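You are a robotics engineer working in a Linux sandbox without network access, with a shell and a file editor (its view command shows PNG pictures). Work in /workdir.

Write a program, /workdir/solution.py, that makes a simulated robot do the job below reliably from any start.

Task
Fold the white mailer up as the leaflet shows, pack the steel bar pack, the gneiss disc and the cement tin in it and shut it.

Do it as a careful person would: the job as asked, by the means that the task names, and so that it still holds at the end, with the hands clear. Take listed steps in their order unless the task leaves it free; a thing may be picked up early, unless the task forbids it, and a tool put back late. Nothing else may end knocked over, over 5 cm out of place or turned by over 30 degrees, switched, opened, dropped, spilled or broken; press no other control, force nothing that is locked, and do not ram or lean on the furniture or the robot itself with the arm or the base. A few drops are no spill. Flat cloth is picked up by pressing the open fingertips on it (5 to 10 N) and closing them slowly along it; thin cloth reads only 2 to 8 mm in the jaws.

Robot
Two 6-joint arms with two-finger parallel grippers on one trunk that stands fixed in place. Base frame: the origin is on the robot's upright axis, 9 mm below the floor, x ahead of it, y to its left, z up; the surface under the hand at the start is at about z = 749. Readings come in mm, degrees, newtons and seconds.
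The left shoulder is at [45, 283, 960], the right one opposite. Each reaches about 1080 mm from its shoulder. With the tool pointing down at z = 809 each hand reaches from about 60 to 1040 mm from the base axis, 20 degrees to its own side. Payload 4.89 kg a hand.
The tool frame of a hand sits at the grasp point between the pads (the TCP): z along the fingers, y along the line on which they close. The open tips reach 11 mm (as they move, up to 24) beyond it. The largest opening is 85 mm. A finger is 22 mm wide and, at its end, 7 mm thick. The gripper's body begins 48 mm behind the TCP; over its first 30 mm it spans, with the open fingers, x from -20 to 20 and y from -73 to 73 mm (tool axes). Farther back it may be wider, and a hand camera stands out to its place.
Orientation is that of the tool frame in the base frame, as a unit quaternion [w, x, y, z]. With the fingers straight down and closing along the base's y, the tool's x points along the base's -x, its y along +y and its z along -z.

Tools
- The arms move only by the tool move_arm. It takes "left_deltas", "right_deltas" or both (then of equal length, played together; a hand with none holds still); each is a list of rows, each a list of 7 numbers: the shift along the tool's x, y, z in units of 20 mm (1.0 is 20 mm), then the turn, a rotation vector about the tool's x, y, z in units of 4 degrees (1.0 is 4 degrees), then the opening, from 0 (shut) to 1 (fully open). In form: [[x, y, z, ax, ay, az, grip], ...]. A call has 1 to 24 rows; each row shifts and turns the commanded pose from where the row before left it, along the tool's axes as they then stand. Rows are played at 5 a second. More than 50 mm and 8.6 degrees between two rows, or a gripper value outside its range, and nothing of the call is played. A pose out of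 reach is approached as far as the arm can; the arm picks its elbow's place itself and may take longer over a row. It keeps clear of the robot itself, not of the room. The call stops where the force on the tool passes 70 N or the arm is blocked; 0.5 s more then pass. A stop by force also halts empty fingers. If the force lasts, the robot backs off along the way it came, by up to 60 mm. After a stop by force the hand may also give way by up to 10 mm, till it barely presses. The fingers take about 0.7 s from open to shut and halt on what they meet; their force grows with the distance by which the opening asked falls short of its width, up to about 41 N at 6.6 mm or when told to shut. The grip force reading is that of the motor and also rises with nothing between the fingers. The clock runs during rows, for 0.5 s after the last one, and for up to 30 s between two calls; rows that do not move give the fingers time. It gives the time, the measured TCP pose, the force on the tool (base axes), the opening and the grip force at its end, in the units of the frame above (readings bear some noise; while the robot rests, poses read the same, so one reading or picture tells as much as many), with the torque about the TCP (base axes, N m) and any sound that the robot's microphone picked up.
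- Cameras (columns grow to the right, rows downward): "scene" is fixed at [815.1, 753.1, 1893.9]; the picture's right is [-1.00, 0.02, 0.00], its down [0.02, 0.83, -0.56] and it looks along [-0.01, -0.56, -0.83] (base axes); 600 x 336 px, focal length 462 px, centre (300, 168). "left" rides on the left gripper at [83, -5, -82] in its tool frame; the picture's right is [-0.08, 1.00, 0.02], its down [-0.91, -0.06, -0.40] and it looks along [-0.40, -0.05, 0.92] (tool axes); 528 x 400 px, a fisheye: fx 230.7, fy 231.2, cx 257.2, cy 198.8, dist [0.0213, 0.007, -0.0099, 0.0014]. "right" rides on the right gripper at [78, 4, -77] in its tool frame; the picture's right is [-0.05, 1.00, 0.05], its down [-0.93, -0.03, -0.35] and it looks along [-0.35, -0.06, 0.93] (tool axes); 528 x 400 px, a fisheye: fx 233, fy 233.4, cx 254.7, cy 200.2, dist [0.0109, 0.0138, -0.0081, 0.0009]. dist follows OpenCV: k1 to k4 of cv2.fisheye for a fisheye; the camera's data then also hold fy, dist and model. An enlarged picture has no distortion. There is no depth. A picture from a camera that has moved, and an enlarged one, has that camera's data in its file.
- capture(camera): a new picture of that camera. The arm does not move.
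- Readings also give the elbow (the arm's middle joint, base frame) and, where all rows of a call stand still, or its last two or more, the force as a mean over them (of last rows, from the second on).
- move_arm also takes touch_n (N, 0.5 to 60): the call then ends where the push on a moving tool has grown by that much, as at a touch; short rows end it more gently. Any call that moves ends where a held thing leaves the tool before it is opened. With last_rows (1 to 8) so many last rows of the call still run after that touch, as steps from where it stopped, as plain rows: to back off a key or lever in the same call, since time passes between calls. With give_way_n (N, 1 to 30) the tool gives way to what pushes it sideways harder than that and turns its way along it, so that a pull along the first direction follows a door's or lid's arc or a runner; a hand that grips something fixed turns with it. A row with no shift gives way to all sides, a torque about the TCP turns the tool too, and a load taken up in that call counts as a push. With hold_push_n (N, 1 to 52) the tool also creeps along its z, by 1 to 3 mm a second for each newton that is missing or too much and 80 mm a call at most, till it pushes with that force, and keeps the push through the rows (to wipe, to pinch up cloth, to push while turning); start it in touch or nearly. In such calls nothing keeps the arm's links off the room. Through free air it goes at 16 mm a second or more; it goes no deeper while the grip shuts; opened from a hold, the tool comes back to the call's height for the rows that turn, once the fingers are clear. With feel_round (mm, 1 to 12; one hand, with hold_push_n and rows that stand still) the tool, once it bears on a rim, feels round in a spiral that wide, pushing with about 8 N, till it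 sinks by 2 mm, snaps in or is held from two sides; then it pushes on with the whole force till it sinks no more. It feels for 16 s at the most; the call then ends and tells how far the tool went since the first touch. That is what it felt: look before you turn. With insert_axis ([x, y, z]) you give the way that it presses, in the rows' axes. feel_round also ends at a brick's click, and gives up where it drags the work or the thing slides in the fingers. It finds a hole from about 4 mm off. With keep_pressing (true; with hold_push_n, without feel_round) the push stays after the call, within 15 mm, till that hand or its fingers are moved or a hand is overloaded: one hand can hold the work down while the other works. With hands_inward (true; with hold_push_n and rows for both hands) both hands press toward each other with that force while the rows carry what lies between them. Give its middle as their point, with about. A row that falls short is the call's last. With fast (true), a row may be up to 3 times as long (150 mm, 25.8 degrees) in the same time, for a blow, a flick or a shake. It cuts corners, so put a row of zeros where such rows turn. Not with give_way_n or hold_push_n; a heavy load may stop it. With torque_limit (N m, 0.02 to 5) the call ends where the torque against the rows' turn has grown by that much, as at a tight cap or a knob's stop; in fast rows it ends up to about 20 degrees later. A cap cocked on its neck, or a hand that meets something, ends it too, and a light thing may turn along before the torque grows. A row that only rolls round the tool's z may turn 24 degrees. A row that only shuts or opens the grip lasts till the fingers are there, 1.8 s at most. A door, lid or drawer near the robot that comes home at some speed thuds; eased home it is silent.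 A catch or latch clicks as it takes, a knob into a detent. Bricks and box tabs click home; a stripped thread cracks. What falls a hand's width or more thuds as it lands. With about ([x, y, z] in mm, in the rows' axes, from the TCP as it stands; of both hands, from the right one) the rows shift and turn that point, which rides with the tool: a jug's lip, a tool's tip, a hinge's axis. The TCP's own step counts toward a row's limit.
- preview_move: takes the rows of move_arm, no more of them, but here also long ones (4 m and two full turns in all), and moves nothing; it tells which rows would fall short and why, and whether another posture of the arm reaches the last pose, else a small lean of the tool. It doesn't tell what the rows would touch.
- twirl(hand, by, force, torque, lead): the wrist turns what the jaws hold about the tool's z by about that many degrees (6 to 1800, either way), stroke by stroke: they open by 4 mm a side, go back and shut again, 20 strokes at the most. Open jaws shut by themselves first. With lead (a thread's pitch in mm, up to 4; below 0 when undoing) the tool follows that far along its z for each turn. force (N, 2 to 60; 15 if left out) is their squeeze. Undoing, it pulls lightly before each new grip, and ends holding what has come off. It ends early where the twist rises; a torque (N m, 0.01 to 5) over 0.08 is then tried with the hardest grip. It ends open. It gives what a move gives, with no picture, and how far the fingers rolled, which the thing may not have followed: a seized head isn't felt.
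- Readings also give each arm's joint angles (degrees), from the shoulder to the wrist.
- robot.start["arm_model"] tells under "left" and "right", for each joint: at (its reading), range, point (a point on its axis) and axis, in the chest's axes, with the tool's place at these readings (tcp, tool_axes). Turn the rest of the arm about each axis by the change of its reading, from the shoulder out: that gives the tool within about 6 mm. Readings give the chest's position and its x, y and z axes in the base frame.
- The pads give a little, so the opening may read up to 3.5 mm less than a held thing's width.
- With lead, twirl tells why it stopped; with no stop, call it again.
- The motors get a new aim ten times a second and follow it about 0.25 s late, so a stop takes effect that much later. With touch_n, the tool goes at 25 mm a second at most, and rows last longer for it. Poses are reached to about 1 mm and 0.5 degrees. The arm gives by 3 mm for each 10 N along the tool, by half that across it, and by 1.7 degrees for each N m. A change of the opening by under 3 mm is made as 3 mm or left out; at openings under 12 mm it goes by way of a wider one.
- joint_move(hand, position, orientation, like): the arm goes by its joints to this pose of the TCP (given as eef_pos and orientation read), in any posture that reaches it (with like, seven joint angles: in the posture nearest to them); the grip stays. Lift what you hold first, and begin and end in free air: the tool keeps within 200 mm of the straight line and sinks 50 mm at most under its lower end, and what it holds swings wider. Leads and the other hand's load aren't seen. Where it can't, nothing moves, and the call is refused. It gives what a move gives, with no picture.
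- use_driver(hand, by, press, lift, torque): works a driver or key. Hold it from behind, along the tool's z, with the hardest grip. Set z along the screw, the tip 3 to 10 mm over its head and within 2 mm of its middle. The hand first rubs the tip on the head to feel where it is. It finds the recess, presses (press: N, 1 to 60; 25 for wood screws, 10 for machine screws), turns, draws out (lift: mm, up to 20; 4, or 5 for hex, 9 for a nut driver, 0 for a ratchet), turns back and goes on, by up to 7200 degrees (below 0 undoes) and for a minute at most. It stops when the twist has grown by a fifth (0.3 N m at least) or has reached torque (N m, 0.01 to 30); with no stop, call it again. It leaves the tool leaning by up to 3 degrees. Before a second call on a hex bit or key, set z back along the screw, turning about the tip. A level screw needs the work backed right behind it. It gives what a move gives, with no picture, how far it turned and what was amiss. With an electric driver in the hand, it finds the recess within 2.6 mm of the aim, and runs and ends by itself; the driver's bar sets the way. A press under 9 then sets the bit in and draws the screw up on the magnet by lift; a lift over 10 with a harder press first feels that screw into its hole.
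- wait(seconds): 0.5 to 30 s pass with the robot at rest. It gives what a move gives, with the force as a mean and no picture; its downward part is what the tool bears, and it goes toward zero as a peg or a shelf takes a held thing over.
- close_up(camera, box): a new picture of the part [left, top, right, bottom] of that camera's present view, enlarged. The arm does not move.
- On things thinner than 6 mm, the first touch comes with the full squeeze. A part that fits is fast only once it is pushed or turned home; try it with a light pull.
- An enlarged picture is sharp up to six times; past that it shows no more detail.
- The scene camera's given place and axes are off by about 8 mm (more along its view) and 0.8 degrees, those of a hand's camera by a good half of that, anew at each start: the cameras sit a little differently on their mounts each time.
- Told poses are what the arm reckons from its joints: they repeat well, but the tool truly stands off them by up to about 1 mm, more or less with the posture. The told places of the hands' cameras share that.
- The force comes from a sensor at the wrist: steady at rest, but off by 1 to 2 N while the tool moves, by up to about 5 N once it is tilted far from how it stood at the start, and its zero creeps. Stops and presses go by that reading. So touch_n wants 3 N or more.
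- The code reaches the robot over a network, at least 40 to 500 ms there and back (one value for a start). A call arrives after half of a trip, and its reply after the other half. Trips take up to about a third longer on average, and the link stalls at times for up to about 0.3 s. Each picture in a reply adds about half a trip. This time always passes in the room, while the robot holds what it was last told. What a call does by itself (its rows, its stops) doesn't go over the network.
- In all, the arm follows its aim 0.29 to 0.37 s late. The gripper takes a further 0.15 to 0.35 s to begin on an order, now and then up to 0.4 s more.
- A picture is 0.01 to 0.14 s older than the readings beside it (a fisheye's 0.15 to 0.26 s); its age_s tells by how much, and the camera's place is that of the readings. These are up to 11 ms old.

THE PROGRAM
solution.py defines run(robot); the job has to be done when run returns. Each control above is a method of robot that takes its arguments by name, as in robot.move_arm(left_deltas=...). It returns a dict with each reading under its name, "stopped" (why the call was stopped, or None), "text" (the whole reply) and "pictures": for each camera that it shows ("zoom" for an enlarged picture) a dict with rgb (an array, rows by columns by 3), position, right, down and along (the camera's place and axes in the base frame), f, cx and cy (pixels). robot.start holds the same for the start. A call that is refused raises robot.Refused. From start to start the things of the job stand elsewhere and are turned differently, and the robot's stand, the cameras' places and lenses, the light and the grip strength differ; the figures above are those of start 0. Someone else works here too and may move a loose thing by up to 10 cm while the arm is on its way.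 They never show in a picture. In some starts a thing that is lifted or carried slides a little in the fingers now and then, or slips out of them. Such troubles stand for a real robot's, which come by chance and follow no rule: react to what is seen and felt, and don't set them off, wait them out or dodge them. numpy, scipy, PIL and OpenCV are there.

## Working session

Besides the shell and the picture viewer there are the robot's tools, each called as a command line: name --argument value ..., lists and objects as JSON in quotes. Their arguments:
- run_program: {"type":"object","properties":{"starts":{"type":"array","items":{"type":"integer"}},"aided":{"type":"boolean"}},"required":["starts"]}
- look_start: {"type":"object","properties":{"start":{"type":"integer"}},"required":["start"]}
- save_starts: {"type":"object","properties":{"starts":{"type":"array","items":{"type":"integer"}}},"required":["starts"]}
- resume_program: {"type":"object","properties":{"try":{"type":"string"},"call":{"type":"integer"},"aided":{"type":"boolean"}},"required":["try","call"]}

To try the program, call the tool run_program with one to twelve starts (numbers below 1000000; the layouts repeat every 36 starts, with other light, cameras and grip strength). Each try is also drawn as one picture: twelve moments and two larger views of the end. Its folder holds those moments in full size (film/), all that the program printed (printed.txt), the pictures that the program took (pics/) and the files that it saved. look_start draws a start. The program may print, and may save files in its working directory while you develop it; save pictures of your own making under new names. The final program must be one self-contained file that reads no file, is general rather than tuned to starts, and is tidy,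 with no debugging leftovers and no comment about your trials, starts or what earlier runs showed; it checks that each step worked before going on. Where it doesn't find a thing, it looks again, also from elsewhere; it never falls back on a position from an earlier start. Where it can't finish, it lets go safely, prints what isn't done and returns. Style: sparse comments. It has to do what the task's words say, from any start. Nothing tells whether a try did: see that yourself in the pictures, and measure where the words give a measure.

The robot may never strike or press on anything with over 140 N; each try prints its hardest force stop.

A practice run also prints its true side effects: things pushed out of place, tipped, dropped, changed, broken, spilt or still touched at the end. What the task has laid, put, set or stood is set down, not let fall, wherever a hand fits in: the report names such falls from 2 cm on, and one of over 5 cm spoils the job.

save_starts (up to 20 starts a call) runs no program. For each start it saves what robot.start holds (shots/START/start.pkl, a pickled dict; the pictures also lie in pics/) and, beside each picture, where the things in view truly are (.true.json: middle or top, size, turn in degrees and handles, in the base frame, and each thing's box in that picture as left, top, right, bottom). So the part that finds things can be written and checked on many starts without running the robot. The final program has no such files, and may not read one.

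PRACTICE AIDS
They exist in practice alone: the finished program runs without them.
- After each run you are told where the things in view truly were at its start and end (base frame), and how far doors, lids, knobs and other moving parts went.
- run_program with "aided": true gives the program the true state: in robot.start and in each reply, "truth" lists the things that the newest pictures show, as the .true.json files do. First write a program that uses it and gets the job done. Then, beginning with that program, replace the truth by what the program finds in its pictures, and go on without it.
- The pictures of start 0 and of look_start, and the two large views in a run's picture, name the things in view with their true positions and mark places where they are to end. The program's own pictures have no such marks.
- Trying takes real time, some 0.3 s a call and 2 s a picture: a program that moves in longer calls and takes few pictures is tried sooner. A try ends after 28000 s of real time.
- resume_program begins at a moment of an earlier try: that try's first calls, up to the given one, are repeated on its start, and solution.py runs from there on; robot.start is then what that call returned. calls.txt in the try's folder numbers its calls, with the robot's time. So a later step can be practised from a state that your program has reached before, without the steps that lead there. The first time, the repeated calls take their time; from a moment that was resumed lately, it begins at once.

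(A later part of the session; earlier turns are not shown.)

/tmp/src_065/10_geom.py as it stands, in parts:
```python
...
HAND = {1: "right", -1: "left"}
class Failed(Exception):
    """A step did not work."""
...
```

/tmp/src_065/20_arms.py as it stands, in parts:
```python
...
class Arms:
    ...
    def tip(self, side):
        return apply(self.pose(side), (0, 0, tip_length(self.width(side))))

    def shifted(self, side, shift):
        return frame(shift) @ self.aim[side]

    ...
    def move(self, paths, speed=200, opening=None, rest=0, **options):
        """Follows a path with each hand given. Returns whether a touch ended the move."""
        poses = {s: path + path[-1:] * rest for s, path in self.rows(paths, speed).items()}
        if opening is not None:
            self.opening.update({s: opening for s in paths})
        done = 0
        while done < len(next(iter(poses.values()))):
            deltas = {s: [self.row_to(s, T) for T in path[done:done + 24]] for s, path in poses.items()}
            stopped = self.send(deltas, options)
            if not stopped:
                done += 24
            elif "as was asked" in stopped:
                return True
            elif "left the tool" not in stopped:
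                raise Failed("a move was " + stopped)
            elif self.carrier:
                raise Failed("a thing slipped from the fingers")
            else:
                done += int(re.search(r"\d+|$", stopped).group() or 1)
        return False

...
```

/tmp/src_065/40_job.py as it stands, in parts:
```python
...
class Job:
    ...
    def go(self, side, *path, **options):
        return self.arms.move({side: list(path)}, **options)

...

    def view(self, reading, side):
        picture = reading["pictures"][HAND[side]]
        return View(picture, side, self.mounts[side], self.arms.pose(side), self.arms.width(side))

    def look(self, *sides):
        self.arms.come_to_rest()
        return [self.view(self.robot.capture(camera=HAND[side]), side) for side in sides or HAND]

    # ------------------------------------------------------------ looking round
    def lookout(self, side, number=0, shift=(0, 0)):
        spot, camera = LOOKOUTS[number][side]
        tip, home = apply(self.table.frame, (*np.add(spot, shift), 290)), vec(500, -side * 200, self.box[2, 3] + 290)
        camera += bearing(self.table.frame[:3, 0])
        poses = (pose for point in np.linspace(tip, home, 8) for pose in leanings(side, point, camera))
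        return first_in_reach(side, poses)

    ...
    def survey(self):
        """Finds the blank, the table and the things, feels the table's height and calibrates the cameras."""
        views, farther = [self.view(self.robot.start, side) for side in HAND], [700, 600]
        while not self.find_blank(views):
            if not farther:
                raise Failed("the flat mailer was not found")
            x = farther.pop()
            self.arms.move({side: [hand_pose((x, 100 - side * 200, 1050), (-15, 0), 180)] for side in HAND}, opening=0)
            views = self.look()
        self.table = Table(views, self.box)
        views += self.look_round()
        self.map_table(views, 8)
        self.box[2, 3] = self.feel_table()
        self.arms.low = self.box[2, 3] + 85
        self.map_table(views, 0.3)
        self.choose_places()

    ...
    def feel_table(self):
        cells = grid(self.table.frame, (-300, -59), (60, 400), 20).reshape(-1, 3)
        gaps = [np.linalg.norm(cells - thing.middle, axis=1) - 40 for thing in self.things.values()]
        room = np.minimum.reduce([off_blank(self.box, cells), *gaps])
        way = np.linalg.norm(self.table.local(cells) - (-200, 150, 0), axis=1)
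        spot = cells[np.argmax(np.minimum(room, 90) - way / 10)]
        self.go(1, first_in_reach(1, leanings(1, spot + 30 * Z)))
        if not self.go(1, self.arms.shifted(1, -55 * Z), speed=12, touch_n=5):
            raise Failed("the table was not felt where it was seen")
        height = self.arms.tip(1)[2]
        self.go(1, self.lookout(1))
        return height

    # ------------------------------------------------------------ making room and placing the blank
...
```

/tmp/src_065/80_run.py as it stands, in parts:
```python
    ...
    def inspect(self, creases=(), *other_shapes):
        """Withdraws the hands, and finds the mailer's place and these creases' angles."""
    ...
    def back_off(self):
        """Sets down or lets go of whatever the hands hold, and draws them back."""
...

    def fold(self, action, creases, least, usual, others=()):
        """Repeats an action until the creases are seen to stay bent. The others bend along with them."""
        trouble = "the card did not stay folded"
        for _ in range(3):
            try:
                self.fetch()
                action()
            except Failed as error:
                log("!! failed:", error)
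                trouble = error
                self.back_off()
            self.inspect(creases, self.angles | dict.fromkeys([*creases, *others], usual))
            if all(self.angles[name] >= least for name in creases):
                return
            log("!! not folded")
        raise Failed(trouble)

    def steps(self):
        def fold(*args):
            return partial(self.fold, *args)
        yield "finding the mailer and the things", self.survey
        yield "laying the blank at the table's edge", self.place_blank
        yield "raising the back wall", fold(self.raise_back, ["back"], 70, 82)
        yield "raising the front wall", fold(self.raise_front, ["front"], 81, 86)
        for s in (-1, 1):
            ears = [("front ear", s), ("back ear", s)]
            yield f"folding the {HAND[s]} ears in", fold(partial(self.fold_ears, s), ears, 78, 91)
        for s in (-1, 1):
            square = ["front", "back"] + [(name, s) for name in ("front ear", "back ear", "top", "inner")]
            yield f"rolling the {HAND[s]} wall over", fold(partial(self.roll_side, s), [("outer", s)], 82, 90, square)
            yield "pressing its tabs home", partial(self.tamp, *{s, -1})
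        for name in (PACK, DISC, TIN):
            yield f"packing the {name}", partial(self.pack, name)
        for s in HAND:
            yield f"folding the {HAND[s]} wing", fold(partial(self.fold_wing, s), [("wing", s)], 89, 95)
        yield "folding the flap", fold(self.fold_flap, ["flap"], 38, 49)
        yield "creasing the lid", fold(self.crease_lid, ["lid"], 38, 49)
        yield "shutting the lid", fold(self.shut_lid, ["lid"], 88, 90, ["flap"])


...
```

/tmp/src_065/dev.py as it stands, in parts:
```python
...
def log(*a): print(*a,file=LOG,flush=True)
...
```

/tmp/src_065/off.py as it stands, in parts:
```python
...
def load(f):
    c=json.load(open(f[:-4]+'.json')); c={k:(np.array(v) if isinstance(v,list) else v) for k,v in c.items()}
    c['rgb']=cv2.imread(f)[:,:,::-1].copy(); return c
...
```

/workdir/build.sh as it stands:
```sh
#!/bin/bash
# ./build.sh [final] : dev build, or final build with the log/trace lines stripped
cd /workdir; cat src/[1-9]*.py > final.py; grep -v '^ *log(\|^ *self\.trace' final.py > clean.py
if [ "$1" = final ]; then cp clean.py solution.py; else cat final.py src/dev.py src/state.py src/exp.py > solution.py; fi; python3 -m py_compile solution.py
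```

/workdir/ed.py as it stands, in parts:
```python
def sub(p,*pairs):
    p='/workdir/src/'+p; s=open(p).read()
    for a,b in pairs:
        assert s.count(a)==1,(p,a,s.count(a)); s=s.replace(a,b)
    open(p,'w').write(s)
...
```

```bash
cd /workdir && cp -r src /tmp/src_070 && python3 - <<'E'
import sys; sys.path.insert(0,'/workdir')
from ed import *
sub('20_arms.py',('''            elif "as was asked" in stopped:
''','''            elif "as was asked" in stopped or ("touch_n" in options and "passed its limit" in stopped):
'''))
sub('40_job.py',('''        views, farther = [self.view(self.robot.start, side) for side in HAND], [700, 600]
''','''        views, farther = self.look(), [700, 600]
'''),
('''    def view(self, reading, side):
        picture = reading["pictures"][HAND[side]]
''','''    def view(self, side):
        picture = self.robot.capture(camera=HAND[side])["pictures"][HAND[side]]
'''),
('''        return [self.view(self.robot.capture(camera=HAND[side]), side) for side in sides or HAND]
''','''        return [self.view(side) for side in sides or HAND]
'''),
('''        if not self.go(1, self.arms.shifted(1, -55 * Z), speed=12, touch_n=5):
            raise Failed("the table was not felt where it was seen")
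        height = self.arms.tip(1)[2]
        self.go(1, self.lookout(1))
        return height
''','''        self.go(1, self.arms.shifted(1, -55 * Z), speed=6, touch_n=5)
        height = self.arms.tip(1)[2]
        log("   felt %.1f" % (height - spot[2]))
        self.go(1, self.lookout(1))
        if abs(height - spot[2]) > 20:
            raise Failed("the table was not felt where it was seen")
        return height
'''))
sub('80_run.py',('''    def fold(self, action, creases''','''    def persist(self, action):
        """Gives an action up to three tries."""
        for _ in range(2):
            with contextlib.suppress(Failed):
                return action()
            log("!! trying again")
            self.back_off()
            if not self.flat:
                self.inspect()
        action()

    def fold(self, action, creases'''),
('''        yield "finding the mailer and the things", self.survey
        yield "laying the blank at the table's edge", self.place_blank
''','''        yield "finding the mailer and the things", partial(self.persist, self.survey)
        yield "laying the blank at the table's edge", partial(self.persist, self.place_blank)
'''),
('''partial(self.tamp, *{s, -1})''','''partial(self.persist, partial(self.tamp, *{s, -1}))'''))
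E
grep -n "self.view(\|\.view(" src/*.py; cat src/10_geom.py src/30_eyes.py
```

```text
src/40_job.py:48:        return [self.view(side) for side in sides or HAND]
"""Folds the white mailer as its leaflet shows, packs three things in it and shuts it.

Lengths are in mm, angles in degrees. The box frame lies on the table under the middle of
the mailer's floor: x to its right, y toward the lid, z up. A side is +1 (right) or -1 (left).
"""
import contextlib
import itertools
import re
from functools import partial

import cv2
import numpy as np
from scipy import ndimage
from scipy.optimize import least_squares
from scipy.spatial.transform import Rotation

X, Y, Z = np.eye(3)
HAND = {1: "right", -1: "left"}


class Failed(Exception):
    """A step did not work."""


def vec(*values):
    return np.array(values, float)


def unit(v):
    v = np.asarray(v, float)
    return v / np.linalg.norm(v, axis=-1, keepdims=True)


def sin(degrees):
    return np.sin(np.radians(degrees))


def cos(degrees):
    return np.cos(np.radians(degrees))


def bearing(v):
    return np.degrees(np.arctan2(v[..., 1], v[..., 0]))


def wrap(degrees):
    return (degrees + 180) % 360 - 180


def turn(axis, degrees):
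    return Rotation.from_rotvec(np.asarray(axis) * np.radians(degrees)).as_matrix()


def frame(origin, axes=np.eye(3)):
    T = np.eye(4)
    T[:3, :3], T[:3, 3] = axes, origin
    return T


def flat_frame(x, y, z, yaw):
    return frame((x, y, z), turn(Z, yaw))


def apply(T, points):
    return np.asarray(points, float) @ T[:3, :3].T + T[:3, 3]


# ---------------------------------------------------------------- the mailer's die cut

CARD = 3.0
HALF_DEPTH = 61.5
EAR_X, SIDE_X, TOP_X, INNER_X, END_X = 100.0, 103.3, 166.2, 173.1, 233.0
LID_Y, FLAP_Y, END_Y, WING_X = 124.5, 244.0, 301.0, 91.7
HEIGHT = 64.5
BLANK_MIDDLE = vec(0, 60, 0)


def die_cut():
    """Each panel's parent, a point of its crease, the crease's axis and its flat outline."""
    def both(half):
        return half + [(-x, y) for x, y in half[::-1]]

    d = HALF_DEPTH
    panels = {
        "floor": (None, (0, 0), X, both([(SIDE_X, -d), (SIDE_X, d)])),
        "front": ("floor", (0, -d), -X, both([(0.1, -113.7), (5.3, -115.1), (9.1, -119), (10.5, -124.2),
                                              (EAR_X, -124.2), (EAR_X, -d)])),
        "back": ("floor", (0, d), X, both([(EAR_X, d), (EAR_X, LID_Y)])),
        "lid": ("back", (0, LID_Y), X, both([(WING_X, LID_Y), (WING_X, FLAP_Y)])),
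        "flap": ("lid", (0, FLAP_Y), X, both([(86.5, FLAP_Y), (86.5, 279), (83.6, 290), (75.5, 298), (64.5, END_Y)])),
    }
    ear = [(EAR_X, 64.6), (152.3, 64.6), (156.3, 68.5), (156.3, 106), (131.6, 120), (EAR_X, 122.2)]
    wing = [(WING_X, 128), (100, 129), (120, 143), (133, 159), (144.8, 179), (144.8, 220), (WING_X, 238.5)]
    for s in HAND:
        for name, parent, x, outline in (
                ("front ear", "front", EAR_X, [(x, -y) for x, y in ear[::-1]]),
                ("back ear", "back", EAR_X, ear),
                ("wing", "lid", WING_X, wing),
                ("outer", "floor", SIDE_X, [(SIDE_X, -63), (TOP_X, -63), (TOP_X, 63), (SIDE_X, 63)]),
                ("top", ("outer", s), TOP_X, [(TOP_X, -59), (INNER_X, -58.7), (INNER_X, 58.7), (TOP_X, 59)]),
                ("inner", ("top", s), INNER_X, [(INNER_X, -58.7), (END_X, -55.5), (END_X, 55.5), (INNER_X, 58.7)])):
            panels[name, s] = (parent, (s * x, 0), -s * Y, [(s * u, v) for u, v in outline[::s]])
    return panels


PANELS = die_cut()


def panel_frames(angles):
    """What takes each flat panel to its place in the box frame, at these crease angles."""
    frames = {None: np.eye(4)}
    for name, (parent, crease, axis, _) in PANELS.items():
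        R, pivot = turn(axis, angles.get(name, 0.0)), vec(*crease, CARD / 2)
        frames[name] = frames[parent] @ frame(pivot - R @ pivot, R)
    return frames


def outside(name, angles, u, v):
    """Where the point (u, v) of a flat panel's underside is at these crease angles."""
    return apply(panel_frames(angles)[name], (u, v, 0))


# ---------------------------------------------------------------- seeing

def brightness(rgb):
    return np.log(rgb.mean(-1) + 8)


def tint(rgb, red, green, blue):
    return np.log(rgb + 8) @ np.float32([red, green, blue])


def greenness(rgb):
    return tint(rgb, -0.7, 1, -0.3)


def blurred(image, sigma):
    """A Gaussian blur that passes over unseen (NaN) cells."""
    seen = np.isfinite(image)
    total, weight = (cv2.GaussianBlur(np.float32(a), (0, 0), sigma) for a in (np.where(seen, image, 0), seen))
    return np.where(seen, total / np.maximum(weight, 1e-6), np.nan)


def grid(T, xs, ys, step):
    """Points in the xy plane of a frame: rows go along y, columns along x."""
    x, y = np.meshgrid(np.arange(*xs, step), np.arange(*ys, step))
    return apply(T, np.stack([x, y, 0 * x], -1))


def finger_shapes(opening):
    """Points that enclose each finger's pad and links, in the tool frame."""
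    half, tip = opening / 2, tip_length(opening)
    pad = [(11, half, tip), (11, half + 10, tip), (11, half, tip - 45), (11, half + 13, tip - 45)]
    links = [(18, half, tip - 40), (18, half + 28, tip - 48), (20, 62, -63), (20, 0, -48), (35, 50, -80), (35, 0, -80)]
    return [np.concatenate([np.multiply(part, (x, y, 1)) for x in (-1, 0, 1)])
            for part in (pad, links) for y in (-1, 1)]


class View:
    """A hand camera's picture. Its mount holds how far the camera truly sits off its told place."""

    def __init__(self, picture, side, mount, hand, opening):
        self.lens, self.side, self.mount = picture, side, mount
        self.told = frame(picture["position"], np.column_stack([picture[k] for k in ("right", "down", "along")]))
        self.rgb = np.float32(picture["rgb"])
        hidden = np.ones(self.rgb.shape[:2], np.uint8)
        cv2.circle(hidden, (round(picture["cx"]), round(picture["cy"])), round(1.08 * picture["f"]), 0, -1)
        for part in finger_shapes(opening):
            hull = cv2.convexHull(np.int32(self.pixels(apply(hand, part))))
            cv2.fillConvexPoly(hidden, hull, 1)
            cv2.polylines(hidden, [hull], True, 1, 16)
        self.rgb[hidden > 0] = np.nan

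    def pose(self, mount=None):
        mount = self.mount if mount is None else mount
        return self.told @ frame(mount[:3], turn(mount[3:], 1))

    def pixels(self, points, mount=None):
        lens = self.lens
        x, y, z = np.moveaxis(apply(np.linalg.inv(self.pose(mount)), points), -1, 0)
        r = np.hypot(x, y) + 1e-9
        angle = np.minimum(np.arctan2(r, z), 1.5)
        scale = angle * np.polyval([*lens["dist"][::-1], 1], angle ** 2) / r
        return np.stack([lens["cx"] + lens["f"] * x * scale, lens["cy"] + lens["fy"] * y * scale], -1)

    def cast(self, points, height):
        """Where the lines of sight through the points are at that height."""
        eye = self.pose()[:3, 3]
        return eye + (points - eye) * (height - eye[2]) / (points[..., 2:] - eye[2])

    def colours(self, points):
        """The colours at a two-dimensional array of points; NaN where they are not seen."""
        at = np.float32(self.pixels(points))
        return cv2.remap(self.rgb, at[..., 0], at[..., 1], cv2.INTER_LINEAR, borderValue=(np.nan,) * 3)


def blank_outline(spacing=7.0):
    """Points on the flat blank's outline, each with the outward normal there."""
    outlines = [np.float32(panel[3]) for panel in PANELS.values()]

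    def clear(point):
        return all(cv2.pointPolygonTest(outline, tuple(map(float, point)), True) < -5 for outline in outlines)
    samples = []
    for outline in outlines:
        for a, b in zip(outline, np.roll(outline, -1, 0)):
            count = int(round(np.linalg.norm(b - a) / spacing))
            normal = unit([b[1] - a[1], a[0] - b[0]])
            samples += [(*p, CARD, *normal, 0) for p in a + np.outer((np.arange(count) + 0.5) / max(count, 1), b - a)
                        if clear(p + 6 * normal) and not (abs(p[0]) > END_X - 0.1 and 16 < abs(p[1]) < 48)]
    return np.reshape(samples, (-1, 2, 3))


OUTLINE = blank_outline()


def search_outline(views, around, reach, yaws, step=5.0):
    """The frame within reach of another, turned by one of the yaws, where the blank's outline fits best."""
    half = int(np.ceil(np.abs(OUTLINE[:, 0, :2]).max() * 1.1 / step))
    size = (int(reach / step) + half) * step
    cells = grid(around, (-size, size + 1), (-size, size + 1), step)
    field = 0
    for view in views:
        slope = np.stack(np.gradient(blurred(brightness(view.colours(cells)), 1.2))[::-1], -1)
        field = field - np.nan_to_num(slope / (np.linalg.norm(slope, axis=-1, keepdims=True) + 0.02))
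    fits = []
    for yaw in yaws:
        points, normals = np.moveaxis(OUTLINE @ turn(Z, yaw).T, 1, 0)
        template = np.zeros((2 * half + 1, 2 * half + 1, 2), np.float32)
        column, row = np.clip(np.round(points[:, :2] / step).astype(int) + half, 0, 2 * half).T
        np.add.at(template, (row, column), normals[:, :2])
        _, score, _, at = cv2.minMaxLoc(cv2.matchTemplate(np.float32(field), template, cv2.TM_CCORR))
        fits.append((score, *((vec(*at) + half) * step - size), 0, yaw))
    return around @ flat_frame(*max(fits)[1:])


class Sighting:
    """Where a view shows the edges of a blank that lies about in this frame."""

    def __init__(self, view, T, reach):
        points, normals = apply(T, OUTLINE[:, 0]), OUTLINE[:, 1] @ T[:3, :3].T
        at = view.pixels(points)
        along = unit(view.pixels(points + np.cross(Z, normals)) - at + 1e-9)
        across = along[:, ::-1] * (1, -1)
        scale = ((view.pixels(points + normals) - at) * across).sum(-1)
        across *= np.sign(scale)[:, None]
        offsets = np.arange(-24, 24.1, 0.25)
        lines = np.float32(at[:, None] + offsets[:, None] * across[:, None])
        rgb = cv2.remap(view.rgb, lines[..., 0], lines[..., 1], cv2.INTER_LINEAR, borderValue=(np.nan,) * 3)
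        level = np.exp(brightness(rgb))
        drop = np.nan_to_num(-ndimage.gaussian_filter1d(level, 4, order=1, truncate=3))
        drop[abs(offsets) > np.maximum(reach * abs(scale), 2)[:, None]] = 0
        rows, best = np.arange(len(at)), np.clip(drop.argmax(1), 1, len(offsets) - 2)
        self.visible = np.isfinite(level[:, abs(offsets) < 5]).all(1)
        peaked = (drop[rows, best - 1] > 0) & (drop[rows, best + 1] > 0)
        found = self.visible & peaked & (15 * drop[rows, best] > 0.08 * level[rows, best])
        self.view, self.points = view, OUTLINE[found, 0]
        self.pixels, self.across = lines[rows, best][found], across[found]

    def misses(self, T, mount=None):
        return ((self.view.pixels(apply(T, self.points), mount) - self.pixels) * self.across).sum(-1)


def settle(views, T):
    """Slides and turns the blank's frame till its outline lies on the edges seen. Also gives the share that agrees."""
    for reach in (12, 5, 3):
        seen = [Sighting(view, T, reach) for view in views]

        def misses(p):
            return np.concatenate([s.misses(T @ flat_frame(p[0], p[1], 0, p[2])) for s in seen] + [p / 20])
        fit = least_squares(misses, np.zeros(3), loss="cauchy", f_scale=0.3 + reach / 8)
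        T = T @ flat_frame(*fit.x[:2], 0, fit.x[2])
    return T, (abs(fit.fun[:-3]) < 2).sum() / max(sum(s.visible.sum() for s in seen), len(OUTLINE) / 2)


def calibrate(views, T, height_spread):
    """Fits the flat blank's frame and both cameras' mounts to all the views of it."""
    mounts = {view.side: view.mount for view in views}
    height = T[2, 3]
    for reach in (20, 10, 5, 3):
        seen = [Sighting(view, T, reach) for view in views]

        def misses(p):
            trial = dict(zip(mounts, p[4:].reshape(-1, 6)))
            pixels = np.concatenate([s.misses(T @ flat_frame(*p[:4]), trial[s.view.side]) for s in seen])
            return np.r_[pixels / (1 + (pixels / (0.3 + reach / 8)) ** 2) ** 0.35,
                         (T[2, 3] + p[2] - height) / height_spread,
                         (p[4:].reshape(-1, 6) / (4, 4, 4, 0.4, 0.4, 0.4)).ravel()]
        p = least_squares(misses, np.concatenate([np.zeros(4), *mounts.values()]), max_nfev=15).x
        T = T @ flat_frame(*p[:4])
        for mount, value in zip(mounts.values(), p[4:].reshape(-1, 6)):
            mount[:] = value
    return T
```

```bash
cd /workdir && cat src/32_table.py src/34_shape.py src/38_slide.py
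```

```text
def flat_blank_distances():
    """Distances from the flat blank, on a grid of 1 mm with the box frame's origin in its middle."""
    outside_blank = np.ones((1001, 1001), np.uint8)
    for panel in PANELS.values():
        cv2.fillPoly(outside_blank, [np.int32(np.round(panel[3])) + 500], 0)
    return cv2.distanceTransform(outside_blank, cv2.DIST_L2, 5)


BLANK_DISTANCES = flat_blank_distances()


def off_blank(blank, points):
    at = np.clip(np.round(apply(np.linalg.inv(blank), points)).astype(int) + 500, 0, 1000)
    return BLANK_DISTANCES[at[..., 1], at[..., 0]]


def seen_mean(layers):
    """The mean over those views that see a cell; 0 where none does."""
    return np.nansum(layers, 0) / np.maximum(np.isfinite(layers).sum(0), 1)


class Borders:
    """Where, on a grid about a frame, a grey like the card's turns into the green of the table round the blank."""

    def __init__(self, views, blank, around, half, step):
        cells = grid(around, *((-h, h) for h in half), step)
        beside, slopes = np.where(off_blank(blank, cells) > 10, 1, np.nan), [cells[..., :2] * np.nan]
        for view in views:
            samples = greenness(view.colours(apply(blank, [OUTLINE[:, 0] + way * OUTLINE[:, 1] for way in (-12, 12)])))
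            if np.isfinite(samples).all(0).sum() > 30:
                card, table = np.nanmedian(samples[0]), np.nanpercentile(samples[1], 70)
                level = np.clip((blurred(greenness(view.colours(cells)), 1) - card) / (table - card), 0.1, 0.9)
                slopes.append(np.stack(np.gradient(level * beside)[::-1], -1))
        slopes = seen_mean(slopes)
        some = slopes.any(-1)
        self.points, self.slopes, self.step = apply(np.linalg.inv(around), cells[some])[:, :2], slopes[some], step

    def facing(self, inward, span):
        """The strength, distance and bearing of the nearest strong border that has the table at this bearing."""
        normal = vec(cos(inward), sin(inward))
        votes = np.histogram(-self.points @ normal, np.arange(*span, self.step), weights=self.slopes @ normal)[0]
        votes = ndimage.gaussian_filter1d(votes, 2, mode="constant")
        first = np.argmax((votes == ndimage.maximum_filter1d(votes, 21)) & (votes > 0.6 * votes.max()))
        return votes[first], span[0] + self.step * (first + 0.5), inward


class Table:
    """Its frame lies at the right end of the near edge, with x along that edge and y away from the robot."""

    STEP, SEARCHED = 5.0, 1180

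    def __init__(self, views, blank):
        centre = apply(blank, BLANK_MIDDLE)
        borders = Borders(views, blank, frame(centre), (950, 950), self.STEP)
        _, depth, inward = max(borders.facing(a, (30, 450)) for a in np.arange(-70, 30, 0.5))
        _, right, _ = borders.facing(inward + 90, (250, 900))
        self.frame = flat_frame(*centre, inward - 90) @ frame((right, -depth, 0))
        self.cells = grid(self.frame, (-self.SEARCHED, 0), (0, 900), self.STEP)
        self.room = self.room_from_obstacles(views, blank)

    def room_from_obstacles(self, views, blank):
        """Each cell's distance from the leaflet and from whatever else is large and is not the table's top."""
        beside = off_blank(blank, self.cells) > 12
        bare = []
        for view in views:
            rgb = view.colours(self.cells)
            green, light = blurred(greenness(rgb), 2), blurred(brightness(rgb), 2)
            sample = beside & np.isfinite(green) & (np.arange(len(green)) * self.STEP < 450)[:, None]
            if sample.sum() > 500:
                plain = (green > np.median(green[sample]) - 0.04) & (light < np.median(light[sample]) + 0.35)
                bare.append(np.where(np.isfinite(green), plain, np.nan))
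        taken = ndimage.binary_opening(beside & (seen_mean(bare) < 0.3), np.ones((21, 21)))
        return ndimage.distance_transform_edt(~taken) * self.STEP

    def local(self, points):
        return apply(np.linalg.inv(self.frame), points)

    def bears(self, point):
        u, v, _ = self.local(point)
        return min(-u, v) > 12

    def refine_edge(self, views, blank):
        above, u = [view for view in views if self.local(view.told[:3, 3])[1] > 0], self.local(blank[:3, 3])[0]
        borders = Borders(above, blank, self.frame @ frame(u * X), (420, 35), 1.0)
        strength, depth, inward = max(borders.facing(a, (-20, 21)) for a in np.arange(88, 92, 0.1))
        log("   edge", round(strength), depth, round(inward - 90, 1))
        if strength > 15:
            self.frame = self.frame @ flat_frame(u, 0, 0, inward - 90) @ frame((-u, -depth, 0))


# ---------------------------------------------------------------- the things to pack

PACK, DISC, TIN = "steel bar pack", "gneiss disc", "cement tin"
TINTS = {PACK: (-1, 0, 1), TIN: (1, -1, 0), DISC: (0.7, -1, 0.3)}
LEAST_CONTRAST = {PACK: 0.12, TIN: 0.15, DISC: 0.02}
THING_HEIGHT, TIN_LID_FROM = 18.0, 10.0


class Thing:
    """Its frame lies under its middle, with x along its longer side."""

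    def __init__(self, name, place, length, width):
        self.name, self.place, self.length, self.width = name, place, length, width

    @property
    def middle(self):
        return self.place[:3, 3]

    def span(self, camera):
        return self.length if camera % 180 == 90 else self.width

    def grasp(self, camera, lean):
        """The hand's pose in the thing's frame, leaning toward its camera about the line on which it closes."""
        toward = vec(cos(camera), sin(camera))
        height = 2.5 + 11 * abs(sin(lean))
        return hand_pose((*(height - 10) * sin(lean) * toward, height), lean * toward, camera, self.span(camera))


def likeness(name, view, cells, blank):
    """How much of the thing's colour the cells show. The grey disc is not sought on the card or the other things."""
    rgb = view.colours(cells)
    level = tint(rgb, *TINTS[name])
    if name == DISC:
        for other in (PACK, TIN):
            colour = tint(rgb, *TINTS[other])
            vivid = colour > np.nanmedian(np.r_[colour.ravel(), 0]) + 0.4
            if vivid.any():
                level[ndimage.distance_transform_edt(~vivid) * np.linalg.norm(cells[0, 1] - cells[0, 0]) < 14] = np.nan
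        if blank is not None:
            level[off_blank(blank, view.cast(cells, blank[2, 3])) < 7] = np.nan
    return level


def spot_thing(name, views, cells, others, blank=None):
    """The cells, clear of the other things, around which the thing's colour stands out; the best first."""
    step = np.linalg.norm(cells[0, 1] - cells[0, 0])
    radius, label = int((60 if name == PACK else 48) / step), int(13 / step) * 2 + 1
    ring = cv2.circle(np.zeros((2 * radius + 1,) * 2, np.uint8), (radius, radius), radius, 1)
    total, weights = 0, 0.3
    for view in views:
        level = blurred(likeness(name, view, cells + THING_HEIGHT / 2 * Z, blank), 3 / step)
        seen = cv2.GaussianBlur(np.float32(np.isfinite(level)), (0, 0), 14 / step) > 0.7
        filled = cv2.morphologyEx(np.nan_to_num(level, nan=-9), cv2.MORPH_CLOSE, np.ones((label, label))) + 0 * level
        around = cv2.dilate(np.float32(np.where(seen, np.nan_to_num(blurred(filled, 6 / step), nan=-9), -9)), ring)
        score = np.where(seen & (around > -9), blurred(filled, 12 / step) - around, np.nan)
        weight = np.isfinite(score) * (500 / np.linalg.norm(cells - view.told[:3, 3], axis=-1)) ** 3
        total, weights = total + np.nan_to_num(score) * weight, weights + weight
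    score = total / weights
    for other in others:
        score[np.linalg.norm(cells - other.middle, axis=-1) < 42] = 0
    peaks = (score > LEAST_CONTRAST[name]) & (score == ndimage.maximum_filter(score, 2 * radius))
    log("   spot", name, np.sort(score[peaks])[::-1][:3].round(2).tolist())
    return cells[peaks][np.argsort(-score[peaks])][:3]


def measure_thing(name, view, middle, blank=None):
    """Fits the thing's shape to its silhouette near a point. Gives None unless it fits."""
    cells = grid(frame(middle + THING_HEIGHT / 2 * Z), (-66, 67), (-66, 67), 1.5)
    level = blurred(likeness(name, view, cells, blank), 1)
    radii = np.linalg.norm((cells - middle)[..., :2], axis=-1)
    seen = np.isfinite(level)
    if seen[radii < 28].mean() < 0.75 or not seen[radii > 48].any():
        return None
    low, high = np.median(level[seen & (radii > 48)]), np.percentile(level[seen & (radii < 24)], 70)
    cover = np.clip((level[seen] - low) / max(high - low, 0.02) * 2 - 0.5, 0, 1)
    heights = np.linspace(TIN_LID_FROM * (name == TIN), THING_HEIGHT, 4)
    layers = np.array([view.cast(cells[seen], middle[2] + z) - middle for z in heights])[..., :2]

    def silhouette(p):
        x, y, yaw, length, width = p
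        offsets = (layers - (x, y)) @ turn(Z, yaw)[:2, :2]
        if name == PACK:
            return (abs(offsets) - (length / 2, width / 2)).max(-1).min(0)
        return np.linalg.norm(offsets, axis=-1).min(0) - width / 2

    def misses(p, softness):
        return np.r_[0.5 - 0.5 * np.tanh(silhouette(p) / softness) - cover, (p[3:] - usual) * softness ** 2 / 4]

    usual = vec(70, 45) if name == PACK else vec(53, 53)
    near = (cells - middle)[seen][(cover > 0.5) & (radii[seen] < 48), :2]
    p = np.r_[0, 0, bearing(np.linalg.eigh(near.T @ near)[1][:, 1]), usual]
    for softness in (3, 1):
        p = least_squares(misses, p, max_nfev=20, args=(softness,)).x
    distance = silhouette(p)
    inner, outer = cover[(distance > -6) & (distance < -1.5)], cover[(distance > 2) & (distance < 7)]
    if not (inner.size and outer.size) or inner.mean() - outer.mean() < 0.45 or abs(p[3:] / usual - 1).max() > 0.25:
        return None
    return Thing(name, flat_frame(*(middle + vec(*p[:2], 0)), p[2] * (name == PACK)), p[3 if name == PACK else 4], p[4])


def find_thing(name, views, cells, others, blank=None):
    for middle in spot_thing(name, views, cells, others, blank):
        for view in sorted(views, key=lambda v: np.linalg.norm(v.told[:3, 3] - middle)):
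            thing = measure_thing(name, view, middle, blank)
            if thing:
                return thing
    return None


# ---------------------------------------------------------------- the half-folded mailer

LEAST_FIT = 0.3


def rim_of(outline, heights, spacing=6.0):
    """Points round an outline at these heights, each with the direction of the rim there."""
    samples = []
    for a, b in zip(np.array(outline), np.roll(outline, -1, 0)):
        count = max(round(np.linalg.norm(b - a) / spacing), 1)
        samples += [(*(a + (b - a) * (i + 0.5) / count), z, *unit(b - a), 0) for i in range(count) for z in heights]
    return np.reshape(samples, (-1, 2, 3))


def on_crease(name, points):
    _, crease, axis, outline = PANELS[name]
    near = [cv2.pointPolygonTest(np.float32(outline), tuple(p[:2]), True) > -1 for p in points]
    return near & (abs((points - vec(*crease, 0)) @ np.cross(axis, Z)) < 1)


def mask_of(outline):
    return cv2.fillPoly(np.zeros((1300, 1300), np.uint8), [np.int32(np.round(np.multiply(outline, 2))) + 650], 1) > 0


RIMS = {name: rim_of(panel[3], (0, CARD)) for name, panel in PANELS.items()}
CREASES = {name: {other: on_crease(other, rim[:, 0]) for other, (parent, *_) in PANELS.items()
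                  if parent and name in (other, parent)}
           for name, rim in RIMS.items()}
PANEL_MASKS = {name: mask_of(panel[3]) for name, panel in PANELS.items()}


def carried_by(name):
    """A panel and all those that hang on it."""
    return [name] + [below for child, panel in PANELS.items() if panel[0] == name for below in carried_by(child)]


def rims_in_sight(eye, angles, names):
    """The cut edges and bent creases of these panels that no panel hides from a point in the box frame."""
    frames, rims = panel_frames(angles), []
    for name in names:
        flat = np.any([points & (abs(angles[other]) < 25) for other, points in CREASES[name].items()], axis=0)
        rims.append(RIMS[name][~flat] @ frames[name][:3, :3].T + [frames[name][:3, 3], 0 * Z])
    rims = np.concatenate(rims)
    for name, mask in PANEL_MASKS.items():
        unfold = np.linalg.inv(frames[name])
        points = apply(unfold, rims[:, 0])
        rays = unit(apply(unfold, eye) - points)
        way = (vec(0, CARD)[:, None] - points[:, 2]) / (rays[:, 2] + 1e-9)
        at = np.int32(np.clip(2 * (points + way[..., None] * rays) + 650.5, 0, 1299))
        rims = rims[~((way > 1) & mask[at[..., 1], at[..., 0]]).any(0)]
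    return rims


def places_around(T, xs, ys, yaws):
    shifts = np.array([frame((x, y, 0)) for x in xs for y in ys])
    return (T @ shifts[:, None] @ np.array([flat_frame(0, 0, 0, yaw) for yaw in yaws])).reshape(-1, 4, 4)


class Edges:
    """The edges that a view shows, blurred by so many pixels."""

    def __init__(self, view, blur=0.9):
        layers = (blurred(brightness(view.rgb), blur), 3 * blurred(greenness(view.rgb), blur + 0.5))
        slopes = [np.gradient(layer, axis=axis) for axis in (1, 0) for layer in layers]
        self.view, self.slopes = view, np.float32(np.stack(slopes, -1) * blur)

    def evidence(self, places, rims):
        """For rims laid in each place: above 0 at each point where an edge runs along them, NaN where unseen."""
        points, ways = (rims[:, k] @ places[:, :3, :3].transpose(0, 2, 1) for k in (0, 1))
        points += places[:, None, :3, 3]
        at = self.view.pixels(points)
        dx, dy = np.moveaxis(unit(self.view.pixels(points + ways) - at + 1e-9), -1, 0)[..., None]
        slope = cv2.remap(self.slopes, np.float32(at), None, cv2.INTER_LINEAR, borderValue=(np.nan,) * 4)
        across = np.linalg.norm(slope[..., :2] * dy - slope[..., 2:] * dx, axis=-1)
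        along = np.linalg.norm(slope[..., :2] * dx + slope[..., 2:] * dy, axis=-1)
        return np.log1p(np.minimum(across / (along + 0.015), 12)) - 0.8

    def of_mailer(self, places, angles, names=PANELS, stride=1):
        eye = apply(np.linalg.inv(places[len(places) // 2]), self.view.pose()[:3, 3])
        rims = rims_in_sight(eye, angles, names)[::stride]
        return self.evidence(places, rims) if len(rims) else np.zeros((len(places), 0))


def support(edges, *args, **kwargs):
    return sum(np.nansum(e.of_mailer(*args, **kwargs), -1) for e in edges)


def rough_place(edges, T, angles, loose):
    """The best box frame near T, with each loose part free to have sprung back a little."""
    steps = np.arange(-8, 9, 2)
    places = places_around(T, steps, steps, steps / 2)
    fixed = [name for name in PANELS if not any(name in carried_by(crease) for crease in loose)]
    scores = support(edges, places, angles, fixed, 5)
    for name in (name for name in loose if PANELS[name][0] in fixed):
        trials = ({**angles, name: angles[name] + change} for change in range(-9, 7, 3))
        scores += np.max([support(edges, places, trial, carried_by(name), 5) for trial in trials], axis=0)
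    return places[scores.argmax()]


def fit_mailer(edges, T, angles, ranges):
    """The box frame and those crease angles that have a range, fitted to the edges; first how well they fit."""
    expected, angles, T = angles, dict(angles), rough_place(edges, T, angles, ranges)

    def merit(name, angle):
        score = support(edges, T[None], {**angles, name: angle}, carried_by(name))[0]
        return max(score, score * 2) if abs(angle - expected[name]) < 16 else score
    loose = [name for name in PANELS if name in ranges]
    for name in loose:
        angles[name] = max(np.arange(*ranges[name], 3), key=partial(merit, name))
    for steps in (np.linspace(-reach, reach, 5) for reach in (2, 1)):
        places = places_around(T, steps, steps, steps / 2)
        T = places[support(edges, places, angles).argmax()]
    for name in loose:
        angles[name] = max(angles[name] + np.arange(-3, 4), key=partial(merit, name))
    evidence = np.concatenate([e.of_mailer(T[None], angles)[0] for e in edges])
    return np.nansum(evidence) / max(np.isfinite(evidence).sum(), len(evidence) / 2), T, angles


def first_unless_beaten(fits, margin):
    best = max(fit[0] for fit in fits)
    return next(fit for fit in fits if fit[0] > best - margin)


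def search_mailer(views, T, angles):
    """Where, far and wide around a frame, the mailer with these crease angles fits best."""
    edges, steps = [Edges(view, 2.5) for view in views], np.arange(-126, 127, 7)
    turned = [places_around(T, steps, steps, [yaw]) for yaw in range(-45, 46, 5)]
    scores = [support(edges, places, angles, stride=7) for places in turned]
    return np.concatenate(turned)[np.argmax(scores)]


def find_in_tray(thing, view, box, others):
    """The thing's place in the tray, or None. The grey disc is told from the card by the round edge of its top."""
    floor = box @ frame(CARD * Z)
    if thing.name != DISC:
        found = find_thing(thing.name, [view], grid(floor, (-150, 151), (-120, 121), 3.0), others)
        inside = found and (abs(apply(np.linalg.inv(box), found.middle)[:2]) < (85, 50)).all()
        return found.place if inside else None
    rim = rim_of([thing.width / 2 * vec(cos(a), sin(a)) for a in range(0, 360, 8)], [THING_HEIGHT])
    xs, ys = (np.arange(thing.width / 2 - wall, wall - thing.width / 2) for wall in (96, 61))
    places = places_around(floor, xs, ys, [-90])
    for other in others:
        places = places[np.linalg.norm(places[:, :3, 3] - other.middle, axis=1) > 40]
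    scores = np.nansum(Edges(view, 1.2).evidence(places, rim), -1) / len(rim)
    log("   in tray", round(scores.max(), 2))
    return places[scores.argmax()] if scores.max() > 0.18 else None


# ---------------------------------------------------------------- sliding the flat blank

# The inner corners on the blank's right, each as two edges: a point and the outward normal.
NOOKS = {
    "wing": [((115, 121.2), (0.069, 0.998)), ((110, 136), (0.573, -0.819))],
    "front": [((156.3, -80), (1, 0)), ((160, -63), (0, -1))],
    "back": [((156.3, 80), (1, 0)), ((160, 63), (0, 1))],
    "flap": [((86.5, 260), (1, 0)), ((118, 229.3), (0.329, 0.944))],
}
# A hold is such a corner on either side, or a made-up one on top of the blank.
HOLDS = {(name, s): np.array(edges) * (s, 1) for name, edges in NOOKS.items() for s in HAND}
TOP_HOLD = vec([(106, 0), (0.7, 0.7)], [(106, 0), (0.7, -0.7)])
HOLDS |= {("top", a): TOP_HOLD @ turn(Z, -a)[:2, :2] + (BLANK_MIDDLE[:2], (0, 0)) for a in range(0, 360, 45)}
ON_TOP = [(("top", a), ("top", a + 180)) for a in range(0, 180, 45)]
IN_NOOKS = [(("wing", 1), ("wing", -1))]
IN_NOOKS += [(("front", s), (other, -s)) for other in ("wing", "flap", "back") for s in HAND]
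FINGERTIP = vec(*itertools.product(range(-11, 12), np.linspace(-PAD, PAD, 15), (0, -1.5, -3)))


def seat(side, blank, hold, gap=0):
    """The pose with the shut fingers standing in a hold, a gap from both its edges; None if out of reach."""
    points, normals = np.moveaxis(HOLDS[hold], 1, 0)
    edges, height = (points * normals).sum(1), CARD * (hold[0] == "top")
    out = blank[:3, :2] @ np.linalg.solve(normals, (1, 1))
    for pose in leanings(side, apply(blank, (*np.linalg.solve(normals, edges + 12), 0))):
        tip = (FINGERTIP + tip_length(0) * Z) @ (blank[:3, :3].T @ pose[:3, :3]).T
        foot = tip[tip[:, 2] <= tip[:, 2].min() + CARD, :2]
        x, y = np.linalg.solve(normals, edges - (foot @ normals.T).min(0))
        pose[:3, 3] = apply(blank, (x, y, height - tip[:, 2].min()))
        if joint_room(side, np.array([pose, frame(7 * out) @ pose @ frame(-130 * Z)])).min() > 3:
            return frame(gap * out) @ pose
    return None


def apart(first, second):
    """How far the mailer's sides move from one frame to the other."""
    return np.linalg.norm(apply(first - second, [(-150, 0, 0), (150, 0, 0)]), axis=1).max()


def route_between(start, goal):
    """The blank's frames on its way: it is slid to just behind the goal, turned there and slid on."""
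    first = np.linalg.inv(goal) @ start
    yaw = bearing(first[:3, 0])
    turning = BLANK_MIDDLE + min(abs(yaw), 35) * Y
    stations = np.c_[[apply(first, BLANK_MIDDLE), turning, turning, BLANK_MIDDLE - 2 * Y], (yaw, yaw, 0, 0)]
    steps = [stations[:1]]
    for a, b in zip(stations, stations[1:]):
        steps.append(np.linspace(a, b, int(np.linalg.norm((b - a) * (1, 1, 1, 3)) / 15) + 2)[1:])
    return [goal @ flat_frame(*step) @ frame(-BLANK_MIDDLE) for step in np.concatenate(steps)]


def choose_holds(route, pairs, table):
    """A hold for each hand, such that both can go farthest along the route, and how far that is."""
    def possible(blank, holds):
        right, left = poses = [seat(side, blank, holds[side]) for side in HAND]
        standing = all(pose is not None and table.bears(apply(pose, tip_length(0) * Z)) for pose in poses)
        return standing and left[1, 3] - right[1, 3] > 110
    best = ({}, 0)
    for holds in [dict(zip(HAND, pair[::order])) for pair in pairs for order in (1, -1)]:
        count = next((i for i, blank in enumerate(route) if not possible(blank, holds)), len(route))
        if count > best[1]:
            best = (holds, count)
        if count == len(route):
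            break
    return best


def choose_push(blank, goal, pairs):
    """For a blank that only the left hand reaches: a hold from which to push it through its middle, and its way."""
    options = []
    for hold in dict.fromkeys(itertools.chain(*pairs)):
        pose = seat(-1, blank, hold)
        if pose is not None:
            way = unit((apply(blank, BLANK_MIDDLE) - apply(pose, tip_length(0) * Z)) * (1, 1, 0))
            route = [frame(distance * way) @ blank for distance in range(0, 91, 15)]
            if all(seat(-1, step, hold) is not None for step in route):
                options.append((way @ (apply(goal, BLANK_MIDDLE) - apply(blank, BLANK_MIDDLE)), {-1: hold}, route))
    if not options:
        raise Failed("the blank is out of reach")
    return max(options, key=lambda option: option[0])[1:]
```

```bash
cd /workdir && python3 - <<'E'
import json,glob,collections
S=collections.defaultdict(set)
for f in glob.glob('shots/*/pics/*scene*.true.json'):
    t=json.load(open(f)); t=t['things'] if isinstance(t,dict) else t
    for k in t:
        if 'size' in k: S[k['name']].add(tuple(k['size']))
for n,s in S.items(): print(n,len(s),min(s),max(s))
E
./build.sh final; awk 'length>120' solution.py; wc -l solution.py; python3 -m pyflakes solution.py 2>&1 | head; grep -n "log(\|trace" solution.py | grep -v "np.log"
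```

```text
white mailer 1 (206.0, 123.0, 3.0) (206.0, 123.0, 3.0)
steel bar pack 26 (65.0, 42.0, 18.0) (76.0, 49.0, 17.0)
white mailer inside 1 (162.0, 96.0) (162.0, 96.0)
gneiss disc 22 (50.0, 50.0, 17.0) (58.0, 58.0, 18.0)
cement tin 20 (48.0, 48.0, 17.0) (56.0, 56.0, 19.0)
1916 solution.py
python3.13: No module named pyflakes
```

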